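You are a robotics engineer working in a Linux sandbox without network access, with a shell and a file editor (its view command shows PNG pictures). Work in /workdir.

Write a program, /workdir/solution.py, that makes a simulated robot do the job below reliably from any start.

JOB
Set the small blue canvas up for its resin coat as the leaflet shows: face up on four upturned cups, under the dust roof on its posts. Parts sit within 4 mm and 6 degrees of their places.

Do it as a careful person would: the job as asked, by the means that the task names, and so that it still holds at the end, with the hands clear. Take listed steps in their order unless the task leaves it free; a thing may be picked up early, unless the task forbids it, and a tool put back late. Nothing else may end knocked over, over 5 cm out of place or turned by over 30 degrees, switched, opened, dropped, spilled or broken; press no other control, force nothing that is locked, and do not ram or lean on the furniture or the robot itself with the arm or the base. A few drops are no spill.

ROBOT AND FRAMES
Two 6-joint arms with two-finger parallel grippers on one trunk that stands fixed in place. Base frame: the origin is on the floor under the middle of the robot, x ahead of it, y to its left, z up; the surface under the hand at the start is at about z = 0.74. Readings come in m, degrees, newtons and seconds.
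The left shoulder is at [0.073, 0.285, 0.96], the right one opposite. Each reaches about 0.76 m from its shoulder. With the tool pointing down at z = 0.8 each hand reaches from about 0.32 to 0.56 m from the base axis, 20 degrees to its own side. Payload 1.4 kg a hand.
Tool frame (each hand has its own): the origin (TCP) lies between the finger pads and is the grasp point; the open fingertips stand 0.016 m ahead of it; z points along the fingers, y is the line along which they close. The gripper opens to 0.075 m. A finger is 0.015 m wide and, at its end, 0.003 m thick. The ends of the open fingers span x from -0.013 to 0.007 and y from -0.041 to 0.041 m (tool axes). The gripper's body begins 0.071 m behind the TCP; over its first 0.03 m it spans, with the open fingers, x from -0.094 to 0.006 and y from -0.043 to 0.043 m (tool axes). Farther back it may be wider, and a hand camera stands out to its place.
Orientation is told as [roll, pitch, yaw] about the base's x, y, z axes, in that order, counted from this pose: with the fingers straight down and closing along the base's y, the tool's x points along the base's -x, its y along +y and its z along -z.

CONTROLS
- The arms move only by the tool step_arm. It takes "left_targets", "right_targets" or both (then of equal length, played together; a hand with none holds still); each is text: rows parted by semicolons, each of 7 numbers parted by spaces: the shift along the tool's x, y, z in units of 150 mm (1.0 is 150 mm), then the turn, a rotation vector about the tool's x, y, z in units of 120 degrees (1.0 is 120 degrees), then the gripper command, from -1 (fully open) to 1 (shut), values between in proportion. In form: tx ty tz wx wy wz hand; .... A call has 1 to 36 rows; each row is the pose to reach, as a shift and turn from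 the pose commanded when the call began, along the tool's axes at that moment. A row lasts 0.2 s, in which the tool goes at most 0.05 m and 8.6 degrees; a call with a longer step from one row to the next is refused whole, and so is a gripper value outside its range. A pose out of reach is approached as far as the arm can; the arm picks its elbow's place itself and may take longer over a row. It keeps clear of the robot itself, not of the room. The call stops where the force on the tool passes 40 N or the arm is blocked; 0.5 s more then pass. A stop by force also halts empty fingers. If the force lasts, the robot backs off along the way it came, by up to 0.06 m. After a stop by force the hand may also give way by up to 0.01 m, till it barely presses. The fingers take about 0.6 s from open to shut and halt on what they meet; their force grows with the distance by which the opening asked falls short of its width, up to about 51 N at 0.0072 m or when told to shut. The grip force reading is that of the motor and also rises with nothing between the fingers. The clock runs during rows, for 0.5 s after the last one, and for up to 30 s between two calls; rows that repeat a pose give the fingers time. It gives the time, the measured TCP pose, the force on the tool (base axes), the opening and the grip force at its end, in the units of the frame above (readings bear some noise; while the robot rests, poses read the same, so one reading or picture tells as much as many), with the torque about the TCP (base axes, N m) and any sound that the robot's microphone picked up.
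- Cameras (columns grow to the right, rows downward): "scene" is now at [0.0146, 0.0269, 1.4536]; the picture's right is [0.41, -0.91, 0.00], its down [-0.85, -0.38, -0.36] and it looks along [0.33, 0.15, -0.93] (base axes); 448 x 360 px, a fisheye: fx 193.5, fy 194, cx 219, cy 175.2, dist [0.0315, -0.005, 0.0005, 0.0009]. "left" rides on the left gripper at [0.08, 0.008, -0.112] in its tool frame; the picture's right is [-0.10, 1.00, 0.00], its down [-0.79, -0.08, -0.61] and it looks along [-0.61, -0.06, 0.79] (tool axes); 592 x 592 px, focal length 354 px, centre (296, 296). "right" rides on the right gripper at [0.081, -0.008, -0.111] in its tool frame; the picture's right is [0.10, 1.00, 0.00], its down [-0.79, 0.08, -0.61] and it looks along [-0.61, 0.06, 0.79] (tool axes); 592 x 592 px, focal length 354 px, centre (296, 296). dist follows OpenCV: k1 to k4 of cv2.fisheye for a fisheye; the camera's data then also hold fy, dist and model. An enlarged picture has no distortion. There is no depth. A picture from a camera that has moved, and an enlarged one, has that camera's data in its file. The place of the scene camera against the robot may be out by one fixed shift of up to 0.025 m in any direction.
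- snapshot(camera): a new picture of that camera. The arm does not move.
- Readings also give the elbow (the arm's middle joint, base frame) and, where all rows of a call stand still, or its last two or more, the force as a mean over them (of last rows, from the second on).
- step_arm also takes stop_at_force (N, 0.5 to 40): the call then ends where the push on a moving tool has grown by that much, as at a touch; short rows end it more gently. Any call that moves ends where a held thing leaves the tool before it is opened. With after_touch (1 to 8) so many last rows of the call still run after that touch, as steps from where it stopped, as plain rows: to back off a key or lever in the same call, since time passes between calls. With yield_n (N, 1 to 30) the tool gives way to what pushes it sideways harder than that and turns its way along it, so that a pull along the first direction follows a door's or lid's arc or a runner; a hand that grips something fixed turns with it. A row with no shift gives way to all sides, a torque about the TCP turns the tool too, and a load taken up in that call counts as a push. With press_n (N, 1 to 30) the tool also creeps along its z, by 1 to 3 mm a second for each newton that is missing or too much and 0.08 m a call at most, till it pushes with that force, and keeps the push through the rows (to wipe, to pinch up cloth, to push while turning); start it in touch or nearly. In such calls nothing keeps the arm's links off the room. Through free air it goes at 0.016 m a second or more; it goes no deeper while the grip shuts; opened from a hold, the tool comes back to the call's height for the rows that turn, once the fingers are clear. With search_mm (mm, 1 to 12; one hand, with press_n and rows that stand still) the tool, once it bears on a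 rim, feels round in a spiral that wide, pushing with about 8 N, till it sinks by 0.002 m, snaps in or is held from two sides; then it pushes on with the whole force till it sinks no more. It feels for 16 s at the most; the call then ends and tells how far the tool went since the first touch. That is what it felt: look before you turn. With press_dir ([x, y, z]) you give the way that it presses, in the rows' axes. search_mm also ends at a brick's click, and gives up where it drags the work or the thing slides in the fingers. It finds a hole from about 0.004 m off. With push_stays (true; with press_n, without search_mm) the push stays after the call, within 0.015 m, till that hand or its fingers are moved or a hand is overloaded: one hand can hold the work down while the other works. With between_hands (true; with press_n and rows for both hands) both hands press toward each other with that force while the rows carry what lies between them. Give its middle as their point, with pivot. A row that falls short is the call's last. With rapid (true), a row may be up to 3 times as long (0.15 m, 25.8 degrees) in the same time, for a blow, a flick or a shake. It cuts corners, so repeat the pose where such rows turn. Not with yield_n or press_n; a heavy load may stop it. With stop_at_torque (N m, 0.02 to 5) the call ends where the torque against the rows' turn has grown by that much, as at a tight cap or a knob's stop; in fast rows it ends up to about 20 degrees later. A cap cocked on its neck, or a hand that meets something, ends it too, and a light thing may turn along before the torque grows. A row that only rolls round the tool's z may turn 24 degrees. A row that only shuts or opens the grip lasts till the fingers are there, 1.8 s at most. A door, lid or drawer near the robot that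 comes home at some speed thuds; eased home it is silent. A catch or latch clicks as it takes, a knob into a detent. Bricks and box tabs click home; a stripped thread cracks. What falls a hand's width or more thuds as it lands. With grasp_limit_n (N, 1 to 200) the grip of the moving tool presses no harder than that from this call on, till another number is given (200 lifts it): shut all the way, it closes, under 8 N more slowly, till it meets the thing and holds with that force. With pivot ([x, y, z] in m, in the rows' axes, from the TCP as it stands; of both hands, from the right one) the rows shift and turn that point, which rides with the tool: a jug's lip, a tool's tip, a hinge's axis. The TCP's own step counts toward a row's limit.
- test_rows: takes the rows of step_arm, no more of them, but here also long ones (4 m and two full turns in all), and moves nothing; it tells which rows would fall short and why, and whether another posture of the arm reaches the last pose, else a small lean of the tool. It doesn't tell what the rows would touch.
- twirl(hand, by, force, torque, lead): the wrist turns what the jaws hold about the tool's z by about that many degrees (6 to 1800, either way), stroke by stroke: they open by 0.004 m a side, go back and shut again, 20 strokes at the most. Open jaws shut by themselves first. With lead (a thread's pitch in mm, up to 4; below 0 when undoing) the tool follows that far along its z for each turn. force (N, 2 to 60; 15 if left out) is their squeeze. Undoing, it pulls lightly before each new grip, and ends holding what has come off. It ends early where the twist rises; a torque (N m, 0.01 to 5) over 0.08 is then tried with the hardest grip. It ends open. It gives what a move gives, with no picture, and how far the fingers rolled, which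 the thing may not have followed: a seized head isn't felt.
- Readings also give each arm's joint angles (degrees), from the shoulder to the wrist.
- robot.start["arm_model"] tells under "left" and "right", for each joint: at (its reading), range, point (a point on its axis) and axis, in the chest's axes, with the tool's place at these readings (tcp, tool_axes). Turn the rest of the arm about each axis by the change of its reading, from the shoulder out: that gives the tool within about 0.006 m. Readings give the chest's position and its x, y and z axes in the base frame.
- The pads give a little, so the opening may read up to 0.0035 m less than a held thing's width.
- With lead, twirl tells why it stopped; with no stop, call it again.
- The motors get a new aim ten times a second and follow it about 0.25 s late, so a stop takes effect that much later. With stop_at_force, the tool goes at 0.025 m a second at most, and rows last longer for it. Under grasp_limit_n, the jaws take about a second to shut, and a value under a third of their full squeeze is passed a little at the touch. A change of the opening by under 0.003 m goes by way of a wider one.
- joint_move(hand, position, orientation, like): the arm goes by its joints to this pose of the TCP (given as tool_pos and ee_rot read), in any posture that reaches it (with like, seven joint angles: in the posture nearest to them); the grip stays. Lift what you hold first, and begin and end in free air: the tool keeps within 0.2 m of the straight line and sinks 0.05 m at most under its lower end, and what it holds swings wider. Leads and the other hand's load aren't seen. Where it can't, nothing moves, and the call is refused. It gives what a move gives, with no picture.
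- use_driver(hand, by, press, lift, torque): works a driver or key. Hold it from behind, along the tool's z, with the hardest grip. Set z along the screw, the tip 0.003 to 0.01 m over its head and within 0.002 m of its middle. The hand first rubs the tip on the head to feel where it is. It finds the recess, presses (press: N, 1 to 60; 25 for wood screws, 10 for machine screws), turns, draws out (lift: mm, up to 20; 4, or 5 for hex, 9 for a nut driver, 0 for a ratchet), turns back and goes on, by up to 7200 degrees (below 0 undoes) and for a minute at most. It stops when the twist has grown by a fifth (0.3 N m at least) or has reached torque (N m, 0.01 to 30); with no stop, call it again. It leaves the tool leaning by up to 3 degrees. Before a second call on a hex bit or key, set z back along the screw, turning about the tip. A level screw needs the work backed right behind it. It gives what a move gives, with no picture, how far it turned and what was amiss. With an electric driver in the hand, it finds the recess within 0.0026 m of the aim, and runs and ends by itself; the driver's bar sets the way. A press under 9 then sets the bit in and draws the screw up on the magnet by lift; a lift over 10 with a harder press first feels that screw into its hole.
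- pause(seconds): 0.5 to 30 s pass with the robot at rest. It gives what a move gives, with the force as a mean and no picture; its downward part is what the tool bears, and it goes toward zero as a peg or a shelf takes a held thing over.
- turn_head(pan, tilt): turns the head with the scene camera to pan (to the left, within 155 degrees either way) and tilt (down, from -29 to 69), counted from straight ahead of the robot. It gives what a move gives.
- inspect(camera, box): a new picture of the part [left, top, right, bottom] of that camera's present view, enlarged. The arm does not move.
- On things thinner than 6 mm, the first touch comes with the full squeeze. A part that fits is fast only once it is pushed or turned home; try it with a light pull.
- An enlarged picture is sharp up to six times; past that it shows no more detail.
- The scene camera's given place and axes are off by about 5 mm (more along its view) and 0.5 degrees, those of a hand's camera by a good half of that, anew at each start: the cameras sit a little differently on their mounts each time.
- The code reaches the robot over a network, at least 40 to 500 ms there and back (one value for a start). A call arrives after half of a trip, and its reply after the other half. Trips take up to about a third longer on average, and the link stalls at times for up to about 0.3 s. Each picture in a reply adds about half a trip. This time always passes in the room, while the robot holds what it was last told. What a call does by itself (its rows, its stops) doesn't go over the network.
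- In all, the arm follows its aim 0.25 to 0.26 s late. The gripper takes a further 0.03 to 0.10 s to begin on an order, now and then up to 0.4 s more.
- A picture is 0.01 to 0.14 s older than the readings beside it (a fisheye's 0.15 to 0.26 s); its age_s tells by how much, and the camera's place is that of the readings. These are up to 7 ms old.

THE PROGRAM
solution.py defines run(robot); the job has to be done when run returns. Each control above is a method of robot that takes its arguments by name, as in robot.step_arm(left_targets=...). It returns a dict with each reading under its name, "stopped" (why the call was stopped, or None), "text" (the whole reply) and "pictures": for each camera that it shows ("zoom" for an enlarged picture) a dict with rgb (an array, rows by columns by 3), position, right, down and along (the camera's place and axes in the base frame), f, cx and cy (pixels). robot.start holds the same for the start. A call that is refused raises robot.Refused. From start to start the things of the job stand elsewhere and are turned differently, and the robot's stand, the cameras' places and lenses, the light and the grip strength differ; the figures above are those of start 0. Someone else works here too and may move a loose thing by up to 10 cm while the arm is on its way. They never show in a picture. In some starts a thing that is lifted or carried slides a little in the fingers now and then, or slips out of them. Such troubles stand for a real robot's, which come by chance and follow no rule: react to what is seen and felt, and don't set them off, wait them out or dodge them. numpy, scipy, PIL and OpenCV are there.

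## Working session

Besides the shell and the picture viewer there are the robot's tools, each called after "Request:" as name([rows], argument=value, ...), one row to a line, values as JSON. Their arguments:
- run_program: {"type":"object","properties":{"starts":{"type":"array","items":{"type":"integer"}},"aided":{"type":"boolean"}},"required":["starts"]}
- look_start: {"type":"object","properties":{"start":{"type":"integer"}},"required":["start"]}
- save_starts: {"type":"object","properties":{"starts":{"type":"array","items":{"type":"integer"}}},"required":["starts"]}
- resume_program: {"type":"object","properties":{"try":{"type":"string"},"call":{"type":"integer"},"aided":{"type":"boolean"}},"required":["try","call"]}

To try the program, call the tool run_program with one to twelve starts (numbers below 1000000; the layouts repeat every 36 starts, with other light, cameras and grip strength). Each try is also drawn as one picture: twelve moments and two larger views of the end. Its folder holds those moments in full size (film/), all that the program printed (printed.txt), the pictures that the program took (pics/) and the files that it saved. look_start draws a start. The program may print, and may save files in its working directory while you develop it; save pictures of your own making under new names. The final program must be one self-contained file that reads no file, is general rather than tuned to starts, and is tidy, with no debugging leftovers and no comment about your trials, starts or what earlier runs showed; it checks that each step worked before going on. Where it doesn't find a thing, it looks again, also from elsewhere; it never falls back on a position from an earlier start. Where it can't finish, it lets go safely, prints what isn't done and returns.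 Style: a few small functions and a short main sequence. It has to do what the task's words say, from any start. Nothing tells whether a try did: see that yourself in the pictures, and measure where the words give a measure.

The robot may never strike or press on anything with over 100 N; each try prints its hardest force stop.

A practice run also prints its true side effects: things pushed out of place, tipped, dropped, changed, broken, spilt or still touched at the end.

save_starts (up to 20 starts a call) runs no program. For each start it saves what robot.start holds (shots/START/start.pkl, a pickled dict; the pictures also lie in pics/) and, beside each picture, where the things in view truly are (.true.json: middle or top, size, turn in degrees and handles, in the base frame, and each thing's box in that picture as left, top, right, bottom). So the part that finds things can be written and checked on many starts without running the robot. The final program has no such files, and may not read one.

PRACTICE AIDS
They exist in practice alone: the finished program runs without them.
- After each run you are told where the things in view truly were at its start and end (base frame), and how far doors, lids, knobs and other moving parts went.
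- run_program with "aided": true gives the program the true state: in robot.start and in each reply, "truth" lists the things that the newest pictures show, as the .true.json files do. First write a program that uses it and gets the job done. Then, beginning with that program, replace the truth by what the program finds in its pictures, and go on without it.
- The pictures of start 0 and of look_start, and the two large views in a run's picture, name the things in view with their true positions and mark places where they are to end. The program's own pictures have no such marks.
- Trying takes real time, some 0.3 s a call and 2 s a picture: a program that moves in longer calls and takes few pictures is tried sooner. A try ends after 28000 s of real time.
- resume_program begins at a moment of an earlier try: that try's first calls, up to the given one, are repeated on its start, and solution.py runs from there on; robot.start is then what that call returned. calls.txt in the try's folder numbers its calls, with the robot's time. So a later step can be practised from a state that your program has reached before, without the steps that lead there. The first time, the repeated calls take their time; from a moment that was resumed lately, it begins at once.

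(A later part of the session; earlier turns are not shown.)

```bash
cd /workdir; cat src/10_geom.py src/40_kin.py src/50_arm.py
```

```text
import copy
import itertools

import cv2
import numpy as np
from numpy.linalg import inv, norm
from scipy import ndimage
from scipy.optimize import least_squares
from scipy.spatial.transform import Rotation


class Trouble(Exception):
    """A step did not work as meant."""


# ---------------------------------------------------------------- poses (4 x 4; m, degrees)


def pose(place=(0, 0, 0), axes=np.eye(3)):
    out = np.eye(4)
    out[:3, :3], out[:3, 3] = axes, place
    return out


def shift(x=0, y=0, z=0):
    return pose((x, y, z))


def turn(axis, degrees):
    i, j = {"x": (1, 2), "y": (2, 0), "z": (0, 1)}[axis]
    c, s = np.cos(np.radians(degrees)), np.sin(np.radians(degrees))
    out = np.tile(np.eye(4), np.shape(degrees) + (1, 1))
    out[..., i, i], out[..., i, j], out[..., j, i], out[..., j, j] = c, -s, s, c
    return out


def from_vector(v):
    """The pose of a shift and a rotation vector, six numbers in all."""
    return pose(v[:3], Rotation.from_rotvec(v[3:], degrees=True).as_matrix())


def to_vector(at):
    return np.r_[at[:3, 3], Rotation.from_matrix(at[:3, :3]).as_rotvec(degrees=True)]


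def apply(at, points):
    """Points moved by a pose, or a list of points moved by each of many poses."""
    place = at[:3, 3] if at.ndim == 2 else at[..., None, :3, 3]
    return np.asarray(points) @ np.swapaxes(at[..., :3, :3], -1, -2) + place


def yaw(at):
    return np.degrees(np.arctan2(at[1, 0] - at[0, 1], at[0, 0] + at[1, 1]))


def lean(at):
    return np.degrees(np.arccos(np.clip(at[2, 2], -1, 1)))


def wrap(degrees, period=360):
    return (degrees + period / 2) % period - period / 2


def apart(a, b):
    return norm(a[:2, 3] - b[:2, 3])


def about(frame, spread):
    """A spread of shifts and turns along the axes of a frame, as a spread of the origin's pose."""
    axes = frame[:3, :3]
    return np.block([[axes, np.radians(np.cross(frame[:3, 3], axes.T).T)], [0 * axes, axes]]) * spread

# ---------------------------------------------------------------- the arms' geometry

SIDES = {"left": 1, "right": -1}
DOWN = turn("y", 180)
LIMITS = np.array([[-140, -84, 24, -84, -80, -114], [140, 114, 171, 84, 80, 114]])
FULL_OPEN = .075
PINCH = shift(-.003, 0, .008)  # the middle of the pads' ends, in the tool's frame
TIPS = shift(-.002, 0, .015)
# Balls (x, y, z, radius in mm) that stand for one shut finger, a wedge, and for the rest of the hand.
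FINGER_BALLS = np.array([[x, thick - r, z, r] for z, back, thick, r, count in
                         [(10, -10, 4, 7, 2), (-3, -22, 6, 7, 2), (-18, -36, 10, 8, 3), (-35, -55, 17, 9, 3),
                          (-55, -97, 24, 8, 6), (-66, -97, 24, 7, 5)]
                         for x in np.linspace(9 - r, back + r, count)]) / 1000
HAND_BALLS = np.array([[x, y, -85, 16] for x in (-10, -44, -80) for y in (-30, 0, 30)]
                      + [[-44, 0, z, 33] for z in (-115, -145, -170)]
                      + [[-85, 0, -112, 18], [87, 0, -121, 24], [52, 0, -120, 12], [20, 0, -120, 12]]) / 1000
# Convex pieces (mm) that cover half of the shut hand in its own camera's picture.
HAND_MASK = [[(9, -1, 15), (9, 4, 15), (-5, -1, 18), (-19, -1, 3), (-29, -1, -14), (9, 9, -13), (9, -1, -13)],
             [(9, 9, -12), (9, -1, -12), (-29, -1, -12), (-55, -1, -60), (9, -1, -70), (9, 26, -50), (9, 32, -70)],
             [(8, -45, -64.5), (8, 32, -64.5), (-20, 45, -100), (-20, 30, -140), (-20, -45, -140)]]


def links(side, q):
    """Poses of the shoulder, elbow, two wrist links and tool for (many sets of) joint angles."""
    q = np.moveaxis(q, -1, 0)
    shoulder = shift(.06, .3 * SIDES[side], .96) @ turn("z", q[0]) @ shift(.02) @ turn("y", q[1])
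    elbow = shoulder @ shift(z=.264) @ turn("y", q[2] - 90)
    upper_wrist = elbow @ shift(.245, 0, .06) @ turn("y", q[3] - 90)
    wrist = upper_wrist @ shift(z=-.074) @ turn("x", q[4])
    return shoulder, elbow, upper_wrist, wrist, wrist @ turn("z", q[5]) @ shift(-.044, 0, -.1663) @ DOWN


def joint_angles(side, tool):
    """Joint angles for (many) tool poses; beyond reach the elbow's falls under its limit."""
    x, y, z = np.moveaxis((tool @ [.044, 0, .1663, -1])[..., :3] * -1 - [.06, .3 * SIDES[side], .96], -1, 0)
    swing = np.arctan2(y, x)
    m = turn("z", -np.degrees(swing)) @ tool @ DOWN
    pitch = np.arctan2(m[..., 0, 2], m[..., 2, 2])
    out, up = np.hypot(x, y) - .02 + .074 * np.sin(pitch), z + .074 * np.cos(pitch)
    span, a, b = np.hypot(out, up), .264, np.hypot(.245, .06)
    lift = np.arctan2(out, up) - np.arccos(np.clip((a * a + span ** 2 - b * b) / (2 * a * span), -1, 1))
    bend = (np.arccos(np.clip((span ** 2 - a * a - b * b) / (2 * a * b), -1, 1)) + np.arctan2(.06, .245)
            - 5 * np.maximum(span - a - b, 0))
    return np.degrees(np.stack([swing, lift, bend, pitch + np.pi - lift - bend,
                                -np.arcsin(np.clip(m[..., 1, 2], -1, 1)),
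                                np.arctan2(m[..., 1, 0], m[..., 1, 1])], -1))


def arm_balls(frames, opening):
    """Centres and radii of the balls that stand for an arm."""
    shoulder, elbow, upper_wrist, _, tool = frames
    finger = FINGER_BALLS + [0, opening / 2, 0, 0]
    sets = [(tool, np.vstack([finger, finger * [1, -1, 1, 1], HAND_BALLS])),
            (upper_wrist, np.array([[0, 0, 0, .042], [.065, 0, -.074, .036], [.05, 0, -.03, .03]])),
            (elbow, np.array([[0, 0, 0, .05]] + [[x, 0, .06, .035] for x in (.06, .11, .16, .2)])),
            (shoulder, np.array([[0, 0, z, .036] for z in (.1, .15, .2)]))]
    return (np.concatenate([apply(at, balls[:, :3]) for at, balls in sets], -2),
            np.concatenate([balls[:, 3] for _, balls in sets]))


def line(start, end, count):
    """That many poses on the straight way from start to end, the end included."""
    move = to_vector(inv(start) @ end)
    return np.array([start @ from_vector(move * (i + 1) / count) for i in range(count)])


# ---------------------------------------------------------------- moving an arm

# A fading shake of the joints' aims, about as wide as their friction, lets them settle.
SHAKE = np.array([.7, 1.8, -1.8, 1.3, .95, .95])
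ROOM = [solid(1, 1.5, 0, TABLE, at=shift(1.1)), solid(.14, .41, 0, .84), rod(.06, 0, 1.6)]
# The space round the robot's body that its controller keeps the arms out of.
BODY = [solid(.168, .44, 0, .868)] + [rod(.06, 0, .973, (.06, .3 * side)) for side in SIDES.values()]


def camera_pose(picture):
    u, _, v = np.linalg.svd(np.array([picture["right"], picture["down"], picture["along"]]).T)
    return pose(picture["position"], u @ v)


class Arm:
    """One arm. Its poses are true ones, in the frame in which the head camera maps the table."""

    def __init__(self, bench, side):
        self.bench, self.side = bench, side
        self.error = np.zeros(9)  # the joints' offsets and the shoulder's shift
        self.local = pose()  # what the last look adds to these errors, near where it was taken
        self.aim = self.joints()  # the joint angles last ordered
        self.aim_sure = self.calibrated = False
        self.opening = FULL_OPEN
        self.held = None  # the part in the fingers
        self.source = None  # the tool's pose where that was picked up
        self.taken = self.hold = None  # its pose in the tool's frame, as picked up and as last seen
        self.lens = bench.now["pictures"][side]
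        mount = inv(self.reading()) @ camera_pose(self.lens)
        fingers = Fit(View(self.lens, mount), lambda _: finger_edges(self.width()), pose(), [.004] * 3 + [.05] * 3)
        self.mount = inv(fingers.at) @ mount if fingers.share > .5 else mount
        self.rest = np.array([75 * SIDES[side], -2, 100, 74, 0, 0])

    def reading(self):
        axes = Rotation.from_euler("xyz", self.bench.now[self.side + "_ee_rot"], degrees=True).as_matrix()
        return pose(self.bench.now[self.side + "_tool_pos"], axes) @ DOWN

    def width(self):
        return self.bench.now[self.side + "_grip_width"]

    def joints(self):
        return joint_angles(self.side, self.reading())

    def frames(self, q):
        base = self.local @ pose(self.error[6:])
        return [base @ at for at in links(self.side, q + self.error[:6])]

    def tool(self):
        return self.frames(self.joints())[-1]

    def aimed(self):
        return self.frames(self.aim)[-1]

    def lead(self):
        """The move by which the aim is ahead of the tool, as under a load."""
        return self.aimed() @ inv(self.tool())

    def sag(self):
        """The shift from the aim down to a loaded tool."""
        return shift(z=-1.3 * max((self.aimed() - self.tool())[2, 3], 0) * bool(self.held))

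    def solve(self, tool):
        return joint_angles(self.side, inv(self.local @ pose(self.error[6:])) @ tool) - self.error[:6]

    def learn(self, sightings):
        """Fits the arm's errors to pairs of joint readings and true tool poses."""
        def misfit(error):
            gaps = [to_vector(inv(true) @ pose(error[6:]) @ links(self.side, q + error[:6])[-1])
                    / ([.0017] * 3 + [.3] * 3) for q, true in sightings]
            return np.concatenate(gaps + [error / [.5, .7, .7, 3, 2.5, 5, .02, .02, .005]])
        self.error = least_squares(misfit, self.error, x_scale=[1] * 6 + [.005] * 3, loss="soft_l1", f_scale=2).x

    def slack(self, q):
        """Degrees left to the nearest joint limit, or their like left to the robot's body."""
        true = q + self.error[:6] - np.clip(self.error[:6], -3, 3)
        joints = np.minimum(np.minimum(q, true) - LIMITS[0], LIMITS[1] - np.maximum(q, true)).min(-1)
        centres, radii = arm_balls(links(self.side, q), FULL_OPEN)
        return np.minimum(joints, 1000 * ((distance(centres, BODY) - radii).min(-1) - .004))

    def check_reach(self, q):
        if self.slack(q) < -3.5:
            raise Trouble(f"the {self.side} arm cannot reach there")

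    def clearance(self, q, solids, opening, berth=0):
        """The arm's least distance from some solids, with a wider berth for all but the fingers."""
        centres, radii = arm_balls(self.frames(q), opening)
        return (distance(centres, solids) - radii - berth * (radii > .01)).min(-1)

    def obstacles(self, *but):
        other = self.bench.arms["left" if self.side == "right" else "right"]
        centres, radii = arm_balls(other.frames(other.joints()), FULL_OPEN)
        low, high = (centres - radii[:, None]).min(0), (centres + radii[:, None]).max(0)
        return (ROOM + [(pose((low + high) / 2), (high - low) / 2, 0)]
                + [s for part in self.bench.parts if part not in (self.held, *but) for s in part.solids()])

    def strain(self, tools, opening, part, margin=1):
        """How awkward each tool pose is: near a joint's limit, near an obstacle, the wrist bent."""
        q = self.solve(tools)
        possible = np.all((q > LIMITS[0] - 5) & (q < LIMITS[1] + 5), -1)
        q, strain = q[possible], np.full(possible.shape, 1e3)
        tight = np.maximum(0, 1 - self.slack(q) / (14 * margin))
        room = self.clearance(q, self.obstacles(part), opening, .016 * (margin - .5))
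        near = np.maximum(0, 1 - room / (.012 * margin))
        straight = np.maximum(0, 80 - q[:, 2]) / 20
        strain[possible] = 10 * tight ** 2 + 10 * near ** 2 + straight ** 2 + norm(q[:, 4:] / [70, 110], axis=1) ** 2
        return strain

    def play(self, path, openings=None, **options):
        """Sends a list of joint angles as rows of tool poses."""
        openings = np.broadcast_to(self.opening if openings is None else openings, len(path))
        for first in range(0, len(path), 36):
            back = inv(links(self.side, self.aim)[-1])
            chunk = slice(first, first + 36)
            rows = [np.r_[to_vector(back @ at) / ([.15] * 3 + [120] * 3), np.clip(1 - 2 * gap / FULL_OPEN, -1, 1)]
                    for at, gap in zip(links(self.side, np.array(path[chunk]))[-1], openings[chunk])]
            text = "; ".join(" ".join(f"{value:.6f}" for value in row) for row in rows)
            reply = self.bench.call("step_arm", **{self.side + "_targets": text}, **options)
            self.aim, self.opening = path[chunk][-1], openings[chunk][-1]
            if self.held:
                self.held.at = self.tool() @ self.hold
            if reply["stopped"] or "out of reach" in reply["text"]:
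                self.aim, self.aim_sure = self.joints(), False
                raise Trouble(f"the {self.side} arm stopped: {reply['stopped'] or 'out of reach'}")

    def jump(self, q):
        """Goes by the robot's own joint move, after which the aim is known exactly."""
        at = links(self.side, q)[-1]
        angles = Rotation.from_matrix((at @ DOWN)[:3, :3]).as_euler("xyz", degrees=True)
        reply = self.bench.call("joint_move", hand=self.side, position=at[:3, 3].tolist(),
                                orientation=angles.tolist())
        self.aim_sure = not reply["stopped"] and abs(self.joints() - q).max() < 5
        self.aim = q if self.aim_sure else self.joints()

    def glide(self, target, pace=.008, settle=14, opening=None):
        """Moves the tool straight to a pose, or through poses, by pace a row, and lets it settle."""
        poses = target
        if np.ndim(target) == 2:
            start = self.aimed()
            move = to_vector(inv(start) @ target)
            poses = line(start, target, int(max(norm(move[:3]) / pace, norm(move[3:]) / 3)) + 1)
        path = self.solve(poses)
        self.check_reach(path[-1])
        fade = np.r_[np.full(len(path), .8), np.linspace(1, 0, settle)] * bool(settle)
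        path = np.vstack([path] + [path[-1]] * settle)
        if opening is not None:
            opening = np.pad(np.broadcast_to(opening, len(poses)), (0, settle), "edge")
        self.play(path + np.outer(fade * (-1) ** np.arange(len(path)), SHAKE), opening)
        if settle and norm((self.aimed() - self.tool())[:3, 3]) > (.05 if self.held else .03):
            raise Trouble(f"the {self.side} hand has met something")

    def step(self, way, pace=.003, settle=16):
        self.glide(shift(*way) @ self.aimed(), pace, settle)

    def route(self, goal):
        """A bowed way in joint space that keeps the arm and its load clear of everything."""
        self.check_reach(goal)
        t = np.linspace(0, 1, 25)[:, None]
        straight, bows = self.aim + (goal - self.aim) * t, np.sin(np.pi * t * [1, 2, 3])
        solids, rng = self.obstacles(), np.random.default_rng(0)
        least_slack = np.minimum(1, (self.slack(straight[[0, -1]]) + 20 * np.c_[t, 1 - t]).min(1))
        if self.held:
            load, sag = apply(self.hold, self.held.shell()), self.sag()

        def costs(paths):
            frames = self.frames(paths)
            centres, radii = arm_balls(frames, self.width())
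            room = (distance(centres, solids) - radii).min(-1)
            tipping = 0
            if self.held:
                room = np.minimum(room, distance(apply(sag @ frames[-1], load), solids).min(-1))
                tipping = (1 - (frames[-1] @ self.hold)[..., 2, 2]).mean(-1)
            way = np.pad(np.cumsum(norm(np.diff(frames[-1][..., :3, 3], axis=-2), axis=-1), -1), ((0, 0), (1, 0)))
            wanted = np.minimum(.03, np.minimum(room[:, :1] + .4 * way, room[:, -1:] + .4 * (way[:, -1:] - way)))
            short = np.maximum(wanted - room, 0)
            over = np.maximum(least_slack - self.slack(paths), 0)
            return (way[:, -1] + norm(np.diff(paths, axis=-2), axis=-1).sum(-1) / 400 + 3 * tipping
                    + 30 * short.max(-1) + 60 * short.mean(-1) + .4 * over.max(-1)), short.max(-1)

        best, spread = np.zeros((3, 6)), np.outer([1, .5, .35], [6, 16, 16, 16, 6, 6])
        for attempt in range(30):
            tries = np.concatenate([[best], best + rng.standard_normal((50, 3, 6)) * spread * rng.random((50, 1, 1))])
            cost, short = costs(straight + bows @ tries)
            best, spread = tries[cost.argmin()], spread * .93
            if attempt >= 5 and short[cost.argmin()] < .004:
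                break
        if short[cost.argmin()] > .022:
            raise Trouble(f"the {self.side} arm finds no clear way")
        return straight + bows @ best

    def travel(self, goal, opening=None):
        """Goes through free air to a tool pose or to joint angles, starting and ending gently."""
        self.local = pose()
        if not self.aim_sure:
            self.jump(self.joints())
        path = self.route(self.solve(inv(self.sag()) @ goal) if goal.ndim == 2 else goal)
        tools = links(self.side, path)[-1]
        moves = np.array([to_vector(step) for step in inv(tools[:-1]) @ tools[1:]])
        effort = np.r_[0, np.cumsum(np.max([norm(moves[:, :3], axis=1) / .04, norm(moves[:, 3:], axis=1) / 7.5,
                                            abs(np.diff(path, axis=0)).max(1) / 10], 0) + 1e-6)]
        count = int(effort[-1]) + 4
        speed = np.minimum(np.minimum(np.arange(count), np.arange(count)[::-1]) + 1, 4)
        marks = np.cumsum(speed) / speed.sum() * effort[-1]
        self.play(np.array([np.interp(marks, effort, joint) for joint in path.T]).T, opening)

    def park(self):
        if abs(self.aim - self.rest).max() > 3:
            self.travel(self.rest)

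    def grip(self, opening, force=200, rows=4):
        self.play([self.aim] * rows, opening, grasp_limit_n=force)

    def look(self, points=None):
        """A picture from the hand, enlarged round these points if any are given, with the hand itself masked."""
        tool, bench = self.tool(), self.bench
        if points is None:
            picture = bench.call("snapshot", camera=self.side)["pictures"][self.side]
        else:
            picture = bench.enlarge(self.side, View(self.lens, tool @ self.mount).pixels(points))
        view = View(picture, tool @ self.mount)
        for block, side in itertools.product(HAND_MASK, (1, -1)):
            view.cover(apply(tool, (np.array(block) / 1000 + [0, self.width() / 2, 0]) * [1, side, 1]))
        return view

    def register(self, part, metres=.004, degrees=.5, needed=True, points=None):
        """Looks at a mapped part and sets the hand's pose, which may be out by that much, right by it."""
        view = self.look(points)
        spread = about(inv(part.at) @ pose(view.at[:3, 3]), [metres, metres, .6 * metres] + [degrees] * 3)
        fit = part.fit(view, part.at, spread, self.bench.parts)
        if fit.share > .5:
            self.local, spread = part.at @ inv(fit.at) @ self.local, fit.spread
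        elif needed:
            raise Trouble(f"the {part.name} is not where it was")
        view.at = self.tool() @ self.mount
        return view, spread

    def lookouts(self, point):
        """Joint angles at which the hand's camera faces a point from well above the parts."""
        around, tilt, roll = np.random.default_rng(0).uniform([-120, -20, -25], [120, 30, 25], (600, 3)).T
        choices = self.solve(pose(point) @ turn("z", around) @ turn("y", -tilt) @ turn("x", roll)
                             @ DOWN @ pose(-apply(self.mount, [0, -.07, .29])))
        return choices[(self.slack(choices) > 15) & (self.clearance(choices, self.obstacles(), FULL_OPEN) > .07)]

    def calibrate(self):
        """Looks at the tray from several sides to learn how the true pose differs from the readings."""
        tray, sightings, self.error = self.bench.the("tray"), [], np.zeros(9)
        choices = self.lookouts(tray.at[:3, 3])
        if len(choices) < 4:  # the tray is out of this arm's reach
            return
        novelty = -abs(choices[:, 4:]).sum(1)
        for _ in range(4):
            q = choices[novelty.argmax()]
            novelty = np.minimum(novelty if sightings else np.inf, norm((choices - q) * [1, 1, 1, 1, 1, .5], axis=1))
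            self.travel(q)
            self.register(tray, *((.008, 2) if sightings else (.016, 4)))
            sightings.append((self.joints(), self.tool()))
            self.learn(sightings)
        self.park()
        if apart(self.bench.refit(tray).at, tray.at) > .002:
            raise Trouble("the tray has been moved")
        self.calibrated = True
```

```bash
cd /workdir; cat src/70_handle.py src/80_job.py
```

```text
# ---------------------------------------------------------------- picking up

# name: heights of the pinch, opening on the way, grip force, width when held, lift that frees it
GRIPS = {"cup": ([.033], .07, 10, .044, .025), "post": ([.075, .087, .099], .036, 60, .012, .045),
         "roof": ([.042], .06, 60, .028, .06), "canvas": ([], FULL_OPEN, 20, CANVAS_THICK, .045)}
APPROACH = .07  # the length of the straight way to a pinch
OUTSIDE = shift(z=-.034)  # from a finger under the canvas to one clear of it
SHORT = .009  # laid this far short of its place, the canvas's far edge comes down on the cups' flat tops
TOO_HARD = 60  # a strain at which a hand would meet a joint's limit or another part


def ways(bench, way, *what):
    """How each calibrated arm would do something, the least strain first."""
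    arms = [arm for arm in bench.arms.values() if arm.calibrated]
    options = [(strain, arm, *how) for arm in arms for strain, *how in [way(arm, *what)]]
    return sorted(options + [(TOO_HARD,)], key=lambda option: option[0])


def least_strain(bench, way, *what):
    return ways(bench, way, *what)[0][0]


def easiest(bench, way, part):
    """The arm that does something with the least strain, and how it does it."""
    _, *how = ways(bench, way, part)[0]
    if not how:
        raise Trouble(f"no arm gets at the {part.name}")
    log('   easiest', how[0].side, round(_, 1))
    return how


TILTS, AROUND = np.r_[-10:85:5, 90:350:10], np.arange(-180, 180, 9)


def pinches(part):
    """Tool poses on a round part, by kind (height and tilt) and by side, and how unhandy each kind is."""
    tilts = TILTS if lean(part.at) > 20 else TILTS[TILTS < 70]
    heights, tilts = np.array(list(itertools.product(GRIPS[part.name][0], tilts))).T
    grasps = np.array([shift(z=height) @ turn("z", AROUND) @ turn("y", -tilt) @ DOWN @ inv(PINCH)
                       for height, tilt in zip(heights, tilts)])
    return grasps, np.minimum(wrap(tilts) ** 2 / 900, 4) + 20 * heights


def reaching(arm, part, at, grasps):
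    """The strain of each grasp on a part at that pose: coming, holding and lifting, with its foot in sight."""
    _, opening, _, _, lift = GRIPS[part.name]
    sight = np.linspace(apply(at, [0, 0, .02]), (at @ grasps @ arm.mount)[..., :3, 3], 24)[2:12]
    screens = arm.obstacles(part, arm.bench.the("tray"), arm.bench.the("holder"))
    hidden = np.clip(1.5 - distance(sight, screens).min(0) / .008, 0, 1.5)
    below = inv(grasps @ arm.mount) @ [0, 0, -.026, 1]
    unseen = np.maximum(np.degrees(np.arctan2(-below[..., 1], below[..., 2])) - 35, 0) * (lean(at) < 20)
    tools = [shift(z=lift) @ at @ grasps] + [at @ grasps @ shift(z=-back) for back in np.linspace(0, APPROACH, 4)]
    return arm.strain(np.array(tools), opening, part).max(0) + 6 * hidden ** 2 + .7 * unseen ** 2


def top_pinch(arm, part, *ends):
    """The easiest pinch that takes a part to its goal, or between two poses: its strain and the tool's pose on it."""
    grasps, unhandy = pinches(part)
    here, there = (reaching(arm, part, at, grasps) for at in ends or (part.at, arm.bench.goal(part)))
    alike = wrap(AROUND[:, None] - AROUND, part.period or 1) == 0
    strain = here + np.where(alike, there[:, None], np.inf).min(2) + unhandy[:, None]
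    return strain.min(), grasps[np.unravel_index(strain.argmin(), strain.shape)]


def next_socket(bench, post):
    """A post's own socket or, if that is easier, a free one in which it can change hands."""
    def strain(place):
        stops = [post.at, tray @ place] + [tray @ post.place] * (place is not post.place)
        return sum(least_strain(bench, top_pinch, post, *ends) for ends in zip(stops, stops[1:]))
    tray = bench.the("tray").at
    free = [other.place for other in bench.all("post") if not bench.seated(other, .02)]
    return min(free, key=strain) if strain(post.place) > 4 else post.place


def free_spots(bench, part):
    """Where a part can be laid: where it is, where it stood, and the roomiest spots amid the others."""
    others = [other for other in bench.parts if other is not part]
    homes = np.array([other.home[:2, 3] for other in others])
    grid = GRID[np.all((GRID[..., :2] > homes.min(0) + .03) & (GRID[..., :2] < homes.max(0) - .03), -1)]
    room = distance(grid + [0, 0, .01], [s for other in others for s in other.solids()])
    spots = [part.corners().mean(0), part.home[:3, 3]]
    while room.max() > part.corners(pose())[:, 2].mean() + .02:
        spots.append(grid[room.argmax()])
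        room[norm(grid - spots[-1], axis=1) < .08] = 0
    return spots


def half_way(arm, part):
    """For a fallen part, the easiest way to lay it so that it can be stood up: strain, grasp, the tool's last pose."""
    grasps, _ = pinches(part)
    here, there = (reaching(arm, part, at, grasps) for at in (part.at, arm.bench.goal(part)))
    options = []
    for spot, heading in itertools.product(free_spots(arm.bench, part), range(0, 360, 15)):
        rest = shift(*spot[:2], TABLE + .002) @ turn("z", heading) @ FALLEN[part.name][0]
        level = grasps[:, AROUND % 180 == 0]
        laid = reaching(arm, part, rest, level)
        first, second = (strain.min(1) + laid.min(1) for strain in (here, there))
        kind = first.argmin()
        options.append((np.hypot(first.min(), second.min()), grasps[kind, here[kind].argmin()],
                        rest @ level[kind, laid[kind].argmin()]))
    return min(options, key=lambda option: option[0])


def into_the_open(arm, part):
    """The easiest way to take a fallen part, as it lies, to a roomier spot: strain, grasp, the tool's last pose."""
    grasps, (here, *spots) = pinches(part)[0], free_spots(arm.bench, part)[:3]
    there = shift(*(spots[-1] - here)[:2], TABLE + .002 - part.corners()[:, 2].min()) @ part.at
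    strain = reaching(arm, part, part.at, grasps) + reaching(arm, part, there, grasps)
    grasp = grasps[np.unravel_index(strain.argmin(), strain.shape)]
    return strain.min(), grasp, there @ grasp


def top_drag(arm, cup):
    """The easiest way to draw a cup by its top to where it can be pinched: strain, the tool's first pose, the way."""
    top = np.r_[cup.corners().mean(0)[:2], cup.corners()[:, 2].max()]
    tilts, rolls = np.array(list(itertools.product(range(30, 75, 10), (-90, 90)))).T
    tools = pose(top) @ turn("z", AROUND[:, None]) @ turn("y", -tilts) @ DOWN @ turn("z", rolls) @ inv(TIPS)
    others = [s for other in arm.bench.parts if other is not cup for s in other.solids()]
    options = [(TOO_HARD,)]
    for way in np.vstack([turn("z", np.arange(0, 360, 30))[:, :3, 0] * length for length in (.03, .06, .09)]):
        if distance(apply(cup.at, cup.shell()) + np.linspace(0, way, 5)[1:, None], others).min() > .008:
            strain = arm.strain(np.array([shift(z=.03) @ tools, tools, pose(way) @ tools]), 0, cup).max(0)
            after = reaching(arm, cup, pose(way) @ cup.at, pinches(cup)[0]).min()
            options.append((strain.min() + after + 20 * norm(way), tools.reshape(-1, 4, 4)[strain.argmin()], way))
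    return min(options, key=lambda option: option[0])


def drag(bench, cup):
    """Rests the shut fingertips on a cup that no pinch reaches, and draws it along."""
    arm, tool, way = easiest(bench, top_drag, cup)
    log('   way', way * 1000, 'tilt', round(180 - lean(tool)))
    arm.travel(shift(z=.04) @ tool, 0)
    arm.register(cup, .006)
    arm.glide(shift(z=.015) @ tool, settle=8)
    arm.register(cup, .002, needed=False)
    arm.glide(shift(z=-.005) @ tool, .003, 8)
    arm.step(way, settle=4)
    cup.at = pose(way) @ cup.at
    withdraw(arm, (0, 0, .04))


def take(arm, part, hold):
    """Shuts the fingers on a part and lifts it free."""
    _, _, force, width, lift = GRIPS[part.name]
    arm.grip(0, force, 8)
    if abs(arm.width() - width) > .0075:
        raise Trouble(f"the fingers missed the {part.name}")
    arm.held, arm.source, arm.taken, arm.hold = part, arm.tool(), hold, hold
    arm.step((0, 0, lift), settle=2)


def pinch(arm, part, grasp):
    """Comes down on a part, looking twice on the way, and takes it."""
    mark = arm.bench.base(part) if part.name == "post" else part
    arm.travel(part.at @ grasp @ shift(z=-APPROACH), GRIPS[part.name][1])
    arm.register(mark, .006)
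    arm.glide(part.at @ grasp @ shift(z=-.03), settle=8)
    arm.register(mark, .002)
    arm.glide(part.at @ grasp)
    hold = inv(arm.tool()) @ part.at
    take(arm, part, shift(y=-(hold @ grasp @ PINCH)[1, 3]) @ hold)  # the fingers centre it


def pick_from_above(bench, part):
    arm, grasp = easiest(bench, top_pinch, part)
    pinch(arm, part, grasp)


def tipping(at, pitch):
    """Openings, and the canvas's poses as if held, as a pitched hand shuts on its edge and so tips it up."""
    def hinge(x, degrees):
        return shift(x) @ turn("y", degrees) @ shift(-x)
    pivot = .05 if at[2, 3] < TABLE + .04 else CANVAS_HALF  # the block's far edge, or its own on the cups
    rows = np.arange(20)
    tipped = np.interp(rows, [0, 12, 19], [-3.7, min(pitch, 8), pitch])
    askew = np.radians(pitch - tipped)
    snug = (CANVAS_THICK + .02 * np.sin(askew)) / np.cos(askew) - .005
    openings = snug + (FULL_OPEN - snug) * np.maximum(1 - rows / 12, 0)
    raised = np.array([shift(z=max(opening - CANVAS_THICK, 0) / 2) for opening in openings])
    return openings, at @ hinge(pivot, tipped) @ hinge(-CANVAS_HALF, pitch - tipped) @ raised


def edge_ways(arm, at, grasps, short=0):
    """For each pinch on the canvas lying there, or that far short of it: its strain, the best side and pitch."""
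    ways = [(at @ turn("z", side) @ shift(-short), pitch) for side in range(0, 360, 90) for pitch in range(6, 30, 2)]
    strain, canvas = [], arm.bench.the("canvas")
    for way in ways:
        under, shut = tipping(*way)[1][[0, -1], None] @ grasps
        tools = np.array([under @ OUTSIDE, under, shut])
        strain.append(arm.strain(tools, FULL_OPEN, canvas, .5).max(0) + (way[1] / 13) ** 3)
    return np.min(strain, 0), [ways[i] for i in np.argmin(strain, 0)]


def edge_pinch(arm, canvas):
    """The easiest pinch on the canvas's edge: its strain, the tool's pose on the canvas, the side and pitch."""
    slants, rolls = np.array(list(itertools.product(range(-40, 41, 5), (90, -90)))).T
    grasps = (shift(.012 - CANVAS_HALF, 0, CANVAS_THICK / 2) @ turn("z", slants) @ turn("y", 90)
              @ turn("z", rolls) @ inv(PINCH))
    here, ways = edge_ways(arm, canvas.at, grasps)
    strain = here + edge_ways(arm, arm.bench.goal(canvas), grasps, SHORT)[0] + (slants / 25) ** 2
    return strain.min(), grasps[strain.argmin()], ways[strain.argmin()]


def pick_by_edge(bench, canvas):
    """Slips a finger under the canvas and pinches its edge, with the hand as flat as the arm allows."""
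    arm, grasp, way = easiest(bench, edge_pinch, canvas)
    openings, poses = tipping(*way)
    tools = poses @ grasp
    log('   way', round(yaw(way[0])), way[1], 'slant', round(np.degrees(np.arctan2(grasp[1, 2], grasp[0, 2]))))
    arm.travel(shift(z=.025) @ tools[0] @ OUTSIDE, FULL_OPEN)
    fit = bench.refit(canvas, spread=NEARBY / 2)
    if not fit.hidden and (fit.share < .45 or apart(fit.at, canvas.at) > .003):
        raise Trouble("the canvas is not where it was")
    arm.glide(tools[0] @ OUTSIDE, settle=12)
    lead = arm.lead()
    arm.glide(lead @ tools[0], .005, 10)
    arm.glide(lead @ tools, settle=4, opening=openings)
    take(arm, canvas, inv(grasp))


# ---------------------------------------------------------------- putting in place

SLIDE = np.array([.002, .001, .003, 1, 2.5, 1])  # how a held part may lie off, in the tool's axes
SKEW = np.array([.005, 0, .005, .7, 4, .7])  # the same for the canvas, as the head sees it
INWARD = [.0017, .0017, .003, 0]  # a post's aim on each try; a foot that meets the rim slides outward


def fit_held(arm, views, hold, spread):
    return arm.bench.fit_views(views, arm.held, arm.tool() @ hold, about(inv(hold) @ PINCH, spread))


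def find_held(arm, views, spread):
    """Fits the held part as it lay in the fingers or, if that fits better, slid and swung about the pinch."""
    best = fit_held(arm, views, arm.taken, spread)
    if best.share - best.stray / 300 < .82:
        swings, slides = np.array(list(itertools.product(range(-60, 61, 15), (0, -.008, -.016)))).T
        holds = PINCH @ turn("y", swings) @ inv(PINCH) @ arm.taken @ [shift(z=slide) for slide in slides]
        fits = [best] + [fit_held(arm, views, hold, spread * [2, 1, 2, 1, 3, 1]) for hold in holds]
        best = fits[np.argmax([fit.merit() - fit.stray / 300 for fit in fits] - np.r_[0, .08 + abs(swings) / 1000])]
    if best.share < .45:
        raise Trouble(f"the {arm.held.name} is not to be seen in the fingers")
    return best


def from_head(arm):
    """The head's view of the held part and its place, set right by the tray."""
    bench, tray = arm.bench, arm.bench.the("tray")
    view = bench.look(np.vstack([arm.held.corners(), apply(bench.goal(arm.held), np.c_[CORNERS * .03, [0] * 4])]))
    seen = bench.fit(view, tray, tray.at, NEARBY)
    if seen.share > .45:
        view.at = tray.at @ inv(seen.at) @ view.at
    elif not seen.hidden:
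        raise Trouble("the tray is not where it was")
    return view


def feel(arm):
    """Looks how the held part lies in the fingers and over the tray."""
    part, bench, tray = arm.held, arm.bench, arm.bench.the("tray")
    hand, doubt = arm.register(tray, needed=part.name == "post")
    head = from_head(arm)
    views = {"canvas": [head], "roof": [hand]}.get(part.name, [hand, head])
    head.doubt = doubt * (len(views) > 1)
    if part.name == "post":  # its width, enlarged, tells how far off its foot is
        mouth = apply(bench.goal(part), np.c_[CORNERS * .012, [SOCKET_DEPTH] * 4])
        shaft = apply(arm.tool() @ arm.hold, [(0, 0, -.004), (0, 0, .055)])
        close, _ = arm.register(tray, .001, .1, False, np.vstack([mouth, shaft]))
        hand.at, views = close.at, [close] + views
    part.at = find_held(arm, views, SKEW if part.name == "canvas" else SLIDE).at
    if part.name == "roof":  # the head sees more of it; the wrist gives a little under its weight
        fit = bench.fit(head, part, shift(z=-.002) @ part.at, [.005, .005, 0, .7, .7, 4])
        part.at = fit.at if fit.share > .45 else part.at
    arm.hold = inv(arm.tool()) @ part.at


def hover(arm, target):
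    arm.travel(target @ inv(arm.hold))
    arm.step((0, 0, 0), settle=10)
    feel(arm)


def bring(arm, part, height):
    """Carries a part over its place, turned the way that is easiest as it lies in the fingers."""
    turns = turn("z", np.arange(0, 360, part.period or 6))
    strain = reaching(arm, part, arm.bench.goal(part), turns @ inv(arm.hold))
    part.stop = part.stop @ turns[strain.argmin()]
    hover(arm, shift(z=height + .018) @ arm.bench.goal(part))


def align(arm, target, tolerance):
    """Brings the held part to the target by sight; returns what is left of its offset."""
    part = arm.held
    for gains in [(1, 1)] + [(.8, .5)] * 6:
        way = to_vector(inv(part.at) @ target)
        if norm(way[3:]) > 10 or norm(way[:2]) > .025:
            raise Trouble(f"the {part.name} has slid in the fingers")
        arm.glide(part.at @ from_vector(way * np.repeat(gains, 3)) @ inv(part.at) @ arm.aimed(), .004, 16)
        feel(arm)
        miss = (part.at - target)[:3, 3]
        log('   miss', miss * 1000, to_vector(inv(part.at) @ target)[3:])
        if norm(miss[:2]) < tolerance and abs(miss[2]) < .004 and norm(to_vector(inv(part.at) @ target)[3:]) < 3:
            break
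    if norm(miss[:2]) > 3 * tolerance:
        raise Trouble(f"the {part.name} does not come over its place")
    return miss


def withdraw(arm, way):
    """Shifts the tool that way, as far as the arm reaches."""
    poses = line(arm.aimed(), shift(*way) @ arm.aimed(), 10)
    poses = poses[np.minimum.accumulate(arm.slack(arm.solve(poses))) > -3]
    if len(poses):
        arm.glide(poses, settle=2)


def release(arm, opening):
    arm.held = None
    arm.grip(opening)
    withdraw(arm, -.05 * arm.tool()[:3, 2])


def put_down(arm, tool):
    """Lowers the held part until the tool has that pose, and lets go."""
    arm.travel(shift(z=.05) @ tool)
    arm.glide(tool, .004)
    release(arm, GRIPS[arm.held.name][1])


def turn_round(bench, part):
    arm, grasp, tool = ways(bench, half_way, part)[0][1:] or easiest(bench, into_the_open, part)
    pinch(arm, part, grasp)
    put_down(arm, tool)


def set_down(arm, part):
    """Sets a cup on its pad or, in two stages because of its skirt, the roof on the posts."""
    heights, drop = ([SKIRT + .012, .009], .002) if part.name == "roof" else ([.012], 0)
    bring(arm, part, heights[0])
    for height in heights:
        miss = align(arm, shift(z=height) @ arm.bench.goal(part), .002)
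    arm.step((0, 0, drop - heights[-1]) - .7 * miss, .002, 8)
    log('sunk to', brief(part.at))
    release(arm, GRIPS[part.name][1])


def plant(arm, post):
    """Lowers a post into its socket, at first by little, to see that it has not met the rim."""
    bring(arm, post, SOCKET_DEPTH + .007)
    mouth = shift(z=SOCKET_DEPTH) @ arm.bench.goal(post)
    miss = align(arm, shift(z=.007) @ mouth, .0012)
    inward = np.cross((0, 0, 1), arm.frames(arm.aim)[0][:3, 1]) * INWARD[(post.tries - 1) % len(INWARD)]
    for aside in (inward - .6 * miss, -.5 * inward, 0 * inward, 0 * inward):
        sunk = (mouth - post.at)[2, 3]
        depth, pace, play = (SOCKET_DEPTH, .002, .008) if sunk > .0035 else (.007, .001, .003)
        if apart(post.at, mouth) > play or sunk > SOCKET_DEPTH - .004:
            break
        arm.step((*aside[:2], sunk - depth), pace, 8)
        arm.register(arm.bench.the("tray"), .002, needed=False)
        post.at = arm.tool() @ arm.hold
        log('   foot', (post.at - mouth)[:3, 3] * 1000)
    if apart(post.at, mouth) > .008 or (mouth - post.at)[2, 3] < SOCKET_DEPTH / 2:
        raise Trouble("a post does not enter its socket")
    release(arm, GRIPS["post"][1])


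def lay(arm, canvas):
    """Rests the canvas's far edge on the cups, a little short of its place, and lets the near edge down."""
    way = edge_ways(arm, arm.bench.goal(canvas), inv(arm.hold)[None], SHORT)[1][0]
    log('   lay', round(yaw(way[0])), way[1])
    openings, poses = tipping(*way)
    hover(arm, shift(z=.037) @ poses[-1])
    align(arm, shift(z=.012) @ poses[-1], .002)
    tools, lead = poses[::-1] @ inv(arm.hold), arm.lead()
    arm.glide(lead @ tools[0], .002, 6)
    arm.held, canvas.at = None, way[0]
    arm.glide(line(lead, pose(), len(tools)) @ tools, settle=10, opening=openings[::-1])
    withdraw(arm, arm.aimed()[:3, :3] @ OUTSIDE[:3, 3])


def edge_push(arm, canvas):
    """The easiest push of both fingertips on the edge that is farthest out: its strain, last pose and direction."""
    goal = arm.bench.goal(canvas)
    side = min(goal @ turn("z", np.arange(0, 360, 90)), key=lambda at: (inv(at) @ canvas.at)[0, 3])
    way = max(-apply(inv(side), canvas.corners())[:, 0].min() - CANVAS_HALF, 0) + .008
    finger = np.vstack([np.linspace(FINGER[i], FINGER[i + 1], 20) for i in (0, 3, 4)]) * [1, 0, 1]
    tilts, rolls = np.array([(tilt, 0) for tilt in range(30, 75, 5)] + [(tilt, 180) for tilt in range(-30, 60, 5)]).T
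    ends = side @ turn("y", -tilts) @ DOWN @ turn("z", rolls)
    x, _, z = np.moveaxis(apply(inv(side) @ ends, finger), -1, 0)
    z -= z.min(1, keepdims=True)
    front = np.where(z < .012, x, -1)
    tips = apply(inv(side) @ ends, finger)[..., 2].min(1)
    ends[:, :3, 3] = apply(side, np.c_[-CANVAS_HALF - front.max(1), 0 * tips, .006 - tips])
    overhang = np.maximum(np.where(rolls, 5, 45) - tilts, 0)
    starts = shift(*-way * side[:3, 0]) @ ends
    strain = (arm.strain(np.array([shift(z=.035) @ starts, starts, ends]), FULL_OPEN, canvas, .7).max(0)
              + (overhang / 20) ** 2)
    return strain.min(), ends[strain.argmin()], side[:3, 0], way


def nudge(bench, canvas):
    """Slides the canvas on the cups, watched from the head, until it is square and in place that way."""
    arm, end, along, way = easiest(bench, edge_push, canvas)
    start, goal = shift(*-way * along) @ end, bench.goal(canvas)
    log('   push', along, round(way * 1000), 'tool z', end[:3, 2], 'x', end[:3, 0])
    arm.travel(shift(z=.035) @ start, FULL_OPEN)
    arm.register(bench.the("tray"), needed=False)
    arm.glide(start, .005, 8)
    way -= .005
    for _ in range(6):
        arm.step(way * along, .0015, 10)
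        left = (end - arm.tool())[:3, 3] @ along
        guess = shift(*along * ((goal - canvas.at)[:3, 3] @ along - left + .001)) @ canvas.at
        fit = bench.refit(canvas, guess, 1.5 * NEARBY)
        way = min(left + .003, (goal - fit.at)[:3, 3] @ along - .0005)
        log('   left', round(left * 1000, 1), round(way * 1000, 1))
        if way < .0007:
            break
    canvas.at = fit.at
    arm.step(-.008 * along, settle=0)
    withdraw(arm, (0, 0, .03))


# ---------------------------------------------------------------- the job

# The leaflet's steps. Kind of part: its places in the tray, their height, how to pick and to put it.
STEPS = {"cup": (PADS, FLOOR, pick_from_above, set_down),
         "canvas": ([(0, 0)], FLOOR + CUP_HEIGHT, pick_by_edge, lay),
         "post": (SOCKETS, FLOOR, pick_from_above, plant),
         "roof": ([(0, 0)], FLOOR + POST_LENGTH - SKIRT, pick_from_above, set_down)}
TOLERANCE = {"cup": .0032, "canvas": .0022, "post": .005, "roof": .0027}
TRIES, KNOCKS = 10, 3  # it gives up after so many tries at one part, or stops by force in all


def plan(bench):
    """Gives each part its place, the farthest first, and lists the parts in their order."""
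    def remoteness(at):
        return apart(at, links("right", np.zeros(6))[0])
    order = []
    for name, (spots, height, _, _) in STEPS.items():
        parts = sorted(bench.all(name), key=lambda part: remoteness(part.at), reverse=name == "cup")
        places = sorted((shift(*spot, height) for spot in spots), key=lambda at: -remoteness(bench.the("tray").at @ at))
        for part, place in zip(parts, places):
            part.place = part.stop = place
        order += parts
    return order


def back_off(arm):
    """Gets a hand clear after a trouble, with what it still holds; what it has lost is expected below."""
    part, bench = arm.held, arm.bench
    if part or abs(arm.aim - arm.rest).max() > 3:
        bench.call("pause", seconds=1.5)
        if part and arm.width() > .005:
            return withdraw(arm, (0, 0, .035))
        if part:
            part.at = bench.resting(part, part.at)
        release(arm, max(arm.opening, min(arm.width() + .03, FULL_OPEN)))


def fallen(bench, part):
    return part.name in FALLEN and lean(part.at) > 45 and not bench.carrier(part)


def in_doubt(bench, part):
    """Whether a round part leans, or a cup is still off its pad after a try."""
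    failed = part.name == "cup" and part.tries > 1 and not bench.seated(part, .01)
    return part.name in FALLEN and (lean(part.at) > 10 or failed) and not bench.carrier(part)


def hemmed_in(bench, cup):
    """Whether a fallen cup, off its place, lies so close to others that no hand gets at it cleanly."""
    return fallen(bench, cup) and apart(cup.at, bench.goal(cup)) > .07 and all(
        reaching(arm, cup, cup.at, pinches(cup)[0]).min() > 12 for arm in bench.arms.values())


def needs_turning(bench, part):
    """Whether a fallen part is much easier to stand up once it has been laid otherwise."""
    return least_strain(bench, top_pinch, part) >= min(least_strain(bench, half_way, part) + 9, TOO_HARD)


def can_nudge(bench, canvas):
    return bench.seated(canvas, .045) and least_strain(bench, edge_push, canvas) < TOO_HARD / 2


def move(bench, part, aside):
    """One try at bringing a part to its place or nearer to it or, if it is to go aside, back to where it was."""
    tray, (_, _, pick, put) = bench.the("tray"), STEPS[part.name]
    part.tries += 1
    for needed in (tray, bench.base(part), part):
        if needed.lost:
            bench.scout(needed)
        needed.touched = True
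    if in_doubt(bench, part):
        bench.examine(part)
    if aside or not bench.carrier(part):
        part.stop = inv(tray.at) @ part.home if aside else part.place
    if fallen(bench, part) and part.name == "post":  # either end can be its foot
        part.at = min(part.at @ shift(z=POST_LENGTH) @ DOWN, part.at,
                      key=lambda at: least_strain(bench, top_pinch, part, at, bench.goal(part)))
    if fallen(bench, part) and needs_turning(bench, part):
        turn_round(bench, part)
    elif part.name == "canvas" and not aside and can_nudge(bench, part):
        nudge(bench, part)
    elif aside or not bench.seated(part, TOLERANCE[part.name]):
        if not bench.carrier(part):
            part.stop = next_socket(bench, part) if part.name == "post" else part.stop
            pick(bench, part)
        put(bench.carrier(part), part)
        part.at = bench.goal(part)


def undone(bench, order):
    """The parts that are not in place; one that was, or that has had many tries, may lie a little farther off."""
    for part in order:
        part.done = bench.seated(part, TOLERANCE[part.name] + .0009 * (part.done or part.tries > TRIES / 2))
    return [part for part in order if not part.done]


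def defer(bench, order):
    """Lets a cup that is hemmed in change turns and places with the next one."""
    due = [part for part in undone(bench, order) if part.name == "cup"]
    if len(due) > 1 and hemmed_in(bench, due[0]) and not hemmed_in(bench, due[1]):
        first, second = due[:2]
        i, j = order.index(first), order.index(second)
        order[i], order[j], first.place, second.place = second, first, second.place, first.place
        first.stop = first.place


def work(bench, order):
    """Moves the part in hand, else the first that is due or what covers it, and then looks at all again."""
    while due := undone(bench, order):
        part = next(filter(bench.carrier, order), bench.cover(due[0]) or due[0])
        if part.tries == TRIES or bench.knocks >= KNOCKS:
            return
        if not attempt(move, bench, part, part.name in COVERS.get(due[0].name, [])):
            for arm in bench.arms.values():
                attempt(back_off, arm)
        if not bench.carrier(part) or part.tries % 2 == 0:
            attempt(bench.update)
            defer(bench, order)


def attempt(action, *arguments):
    try:
        action(*arguments)
    except Trouble as trouble:
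        print("Trouble:", trouble)
        return False
    return True


def prepare(bench):
    """Maps the table, again with the head turned otherwise where a part is not seen, and calibrates the arms."""
    for pan, tilt in [(-10, 58), (-25, 52), (-8, 55)]:
        mapped = attempt(bench.survey, pan, tilt)
        if mapped and not any(part.lost for part in bench.parts):
            break
    if not mapped or bench.the("tray").lost:
        raise Trouble("the tray and the parts are not to be found")
    for arm, _ in itertools.product(bench.arms.values(), range(3)):
        if not (arm.calibrated or attempt(arm.calibrate)):
            attempt(bench.update)


def clear_hands(bench):
    for arm in bench.arms.values():
        if arm.held:
            attempt(put_down, arm, arm.source)
        attempt(arm.park)


def run(robot):
    bench, left = Bench(robot), list(STEPS)
    if attempt(prepare, bench):
        order = plan(bench)
        work(bench, order)
        left = [part.name for part in undone(bench, order)]
    clear_hands(bench)
    print("Not in place: " + ", ".join(left) if left else "The canvas lies on its cups under the roof.")
```

```bash
cd /workdir; cp -r src src_ctx10c_drag; cp src_ctx10b/40_kin.py src_ctx10b/70_handle.py src/; diff -r src src_ctx10b; ./build.sh; wc -l solution.py; awk 'length>120' solution.py; grep -n "log(\|truth\|brief" solution.py; python3 -c "import solution"; cat build.sh; cp solution.py solution_056.py
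```

```text
1611 solution.py
86:        r, g, b = cv2.split(np.log(self.smooth + 12))
#!/bin/bash
# build.sh [extra files appended]; without extras: the final program, log lines stripped
cd /workdir
if [ $# = 0 ]; then cat src/[1-9]*.py | grep -v '^ *log(' > solution.py; else cat src/[1-9]*.py "$@" > solution.py; fi
python3 - <<'P'
import re
s=open('/workdir/solution.py').read()
s=re.sub(r'\n{4,}','\n\n\n',s)
s=re.sub(r'\n\n\n(    def )',r'\n\n\1',s)
s=re.sub(r'\n+(# -{20,})',r'\n\n\n\1',s)
open('/workdir/solution.py','w').write(s.rstrip()+'\n')
P
python3 -m py_compile solution.py
```

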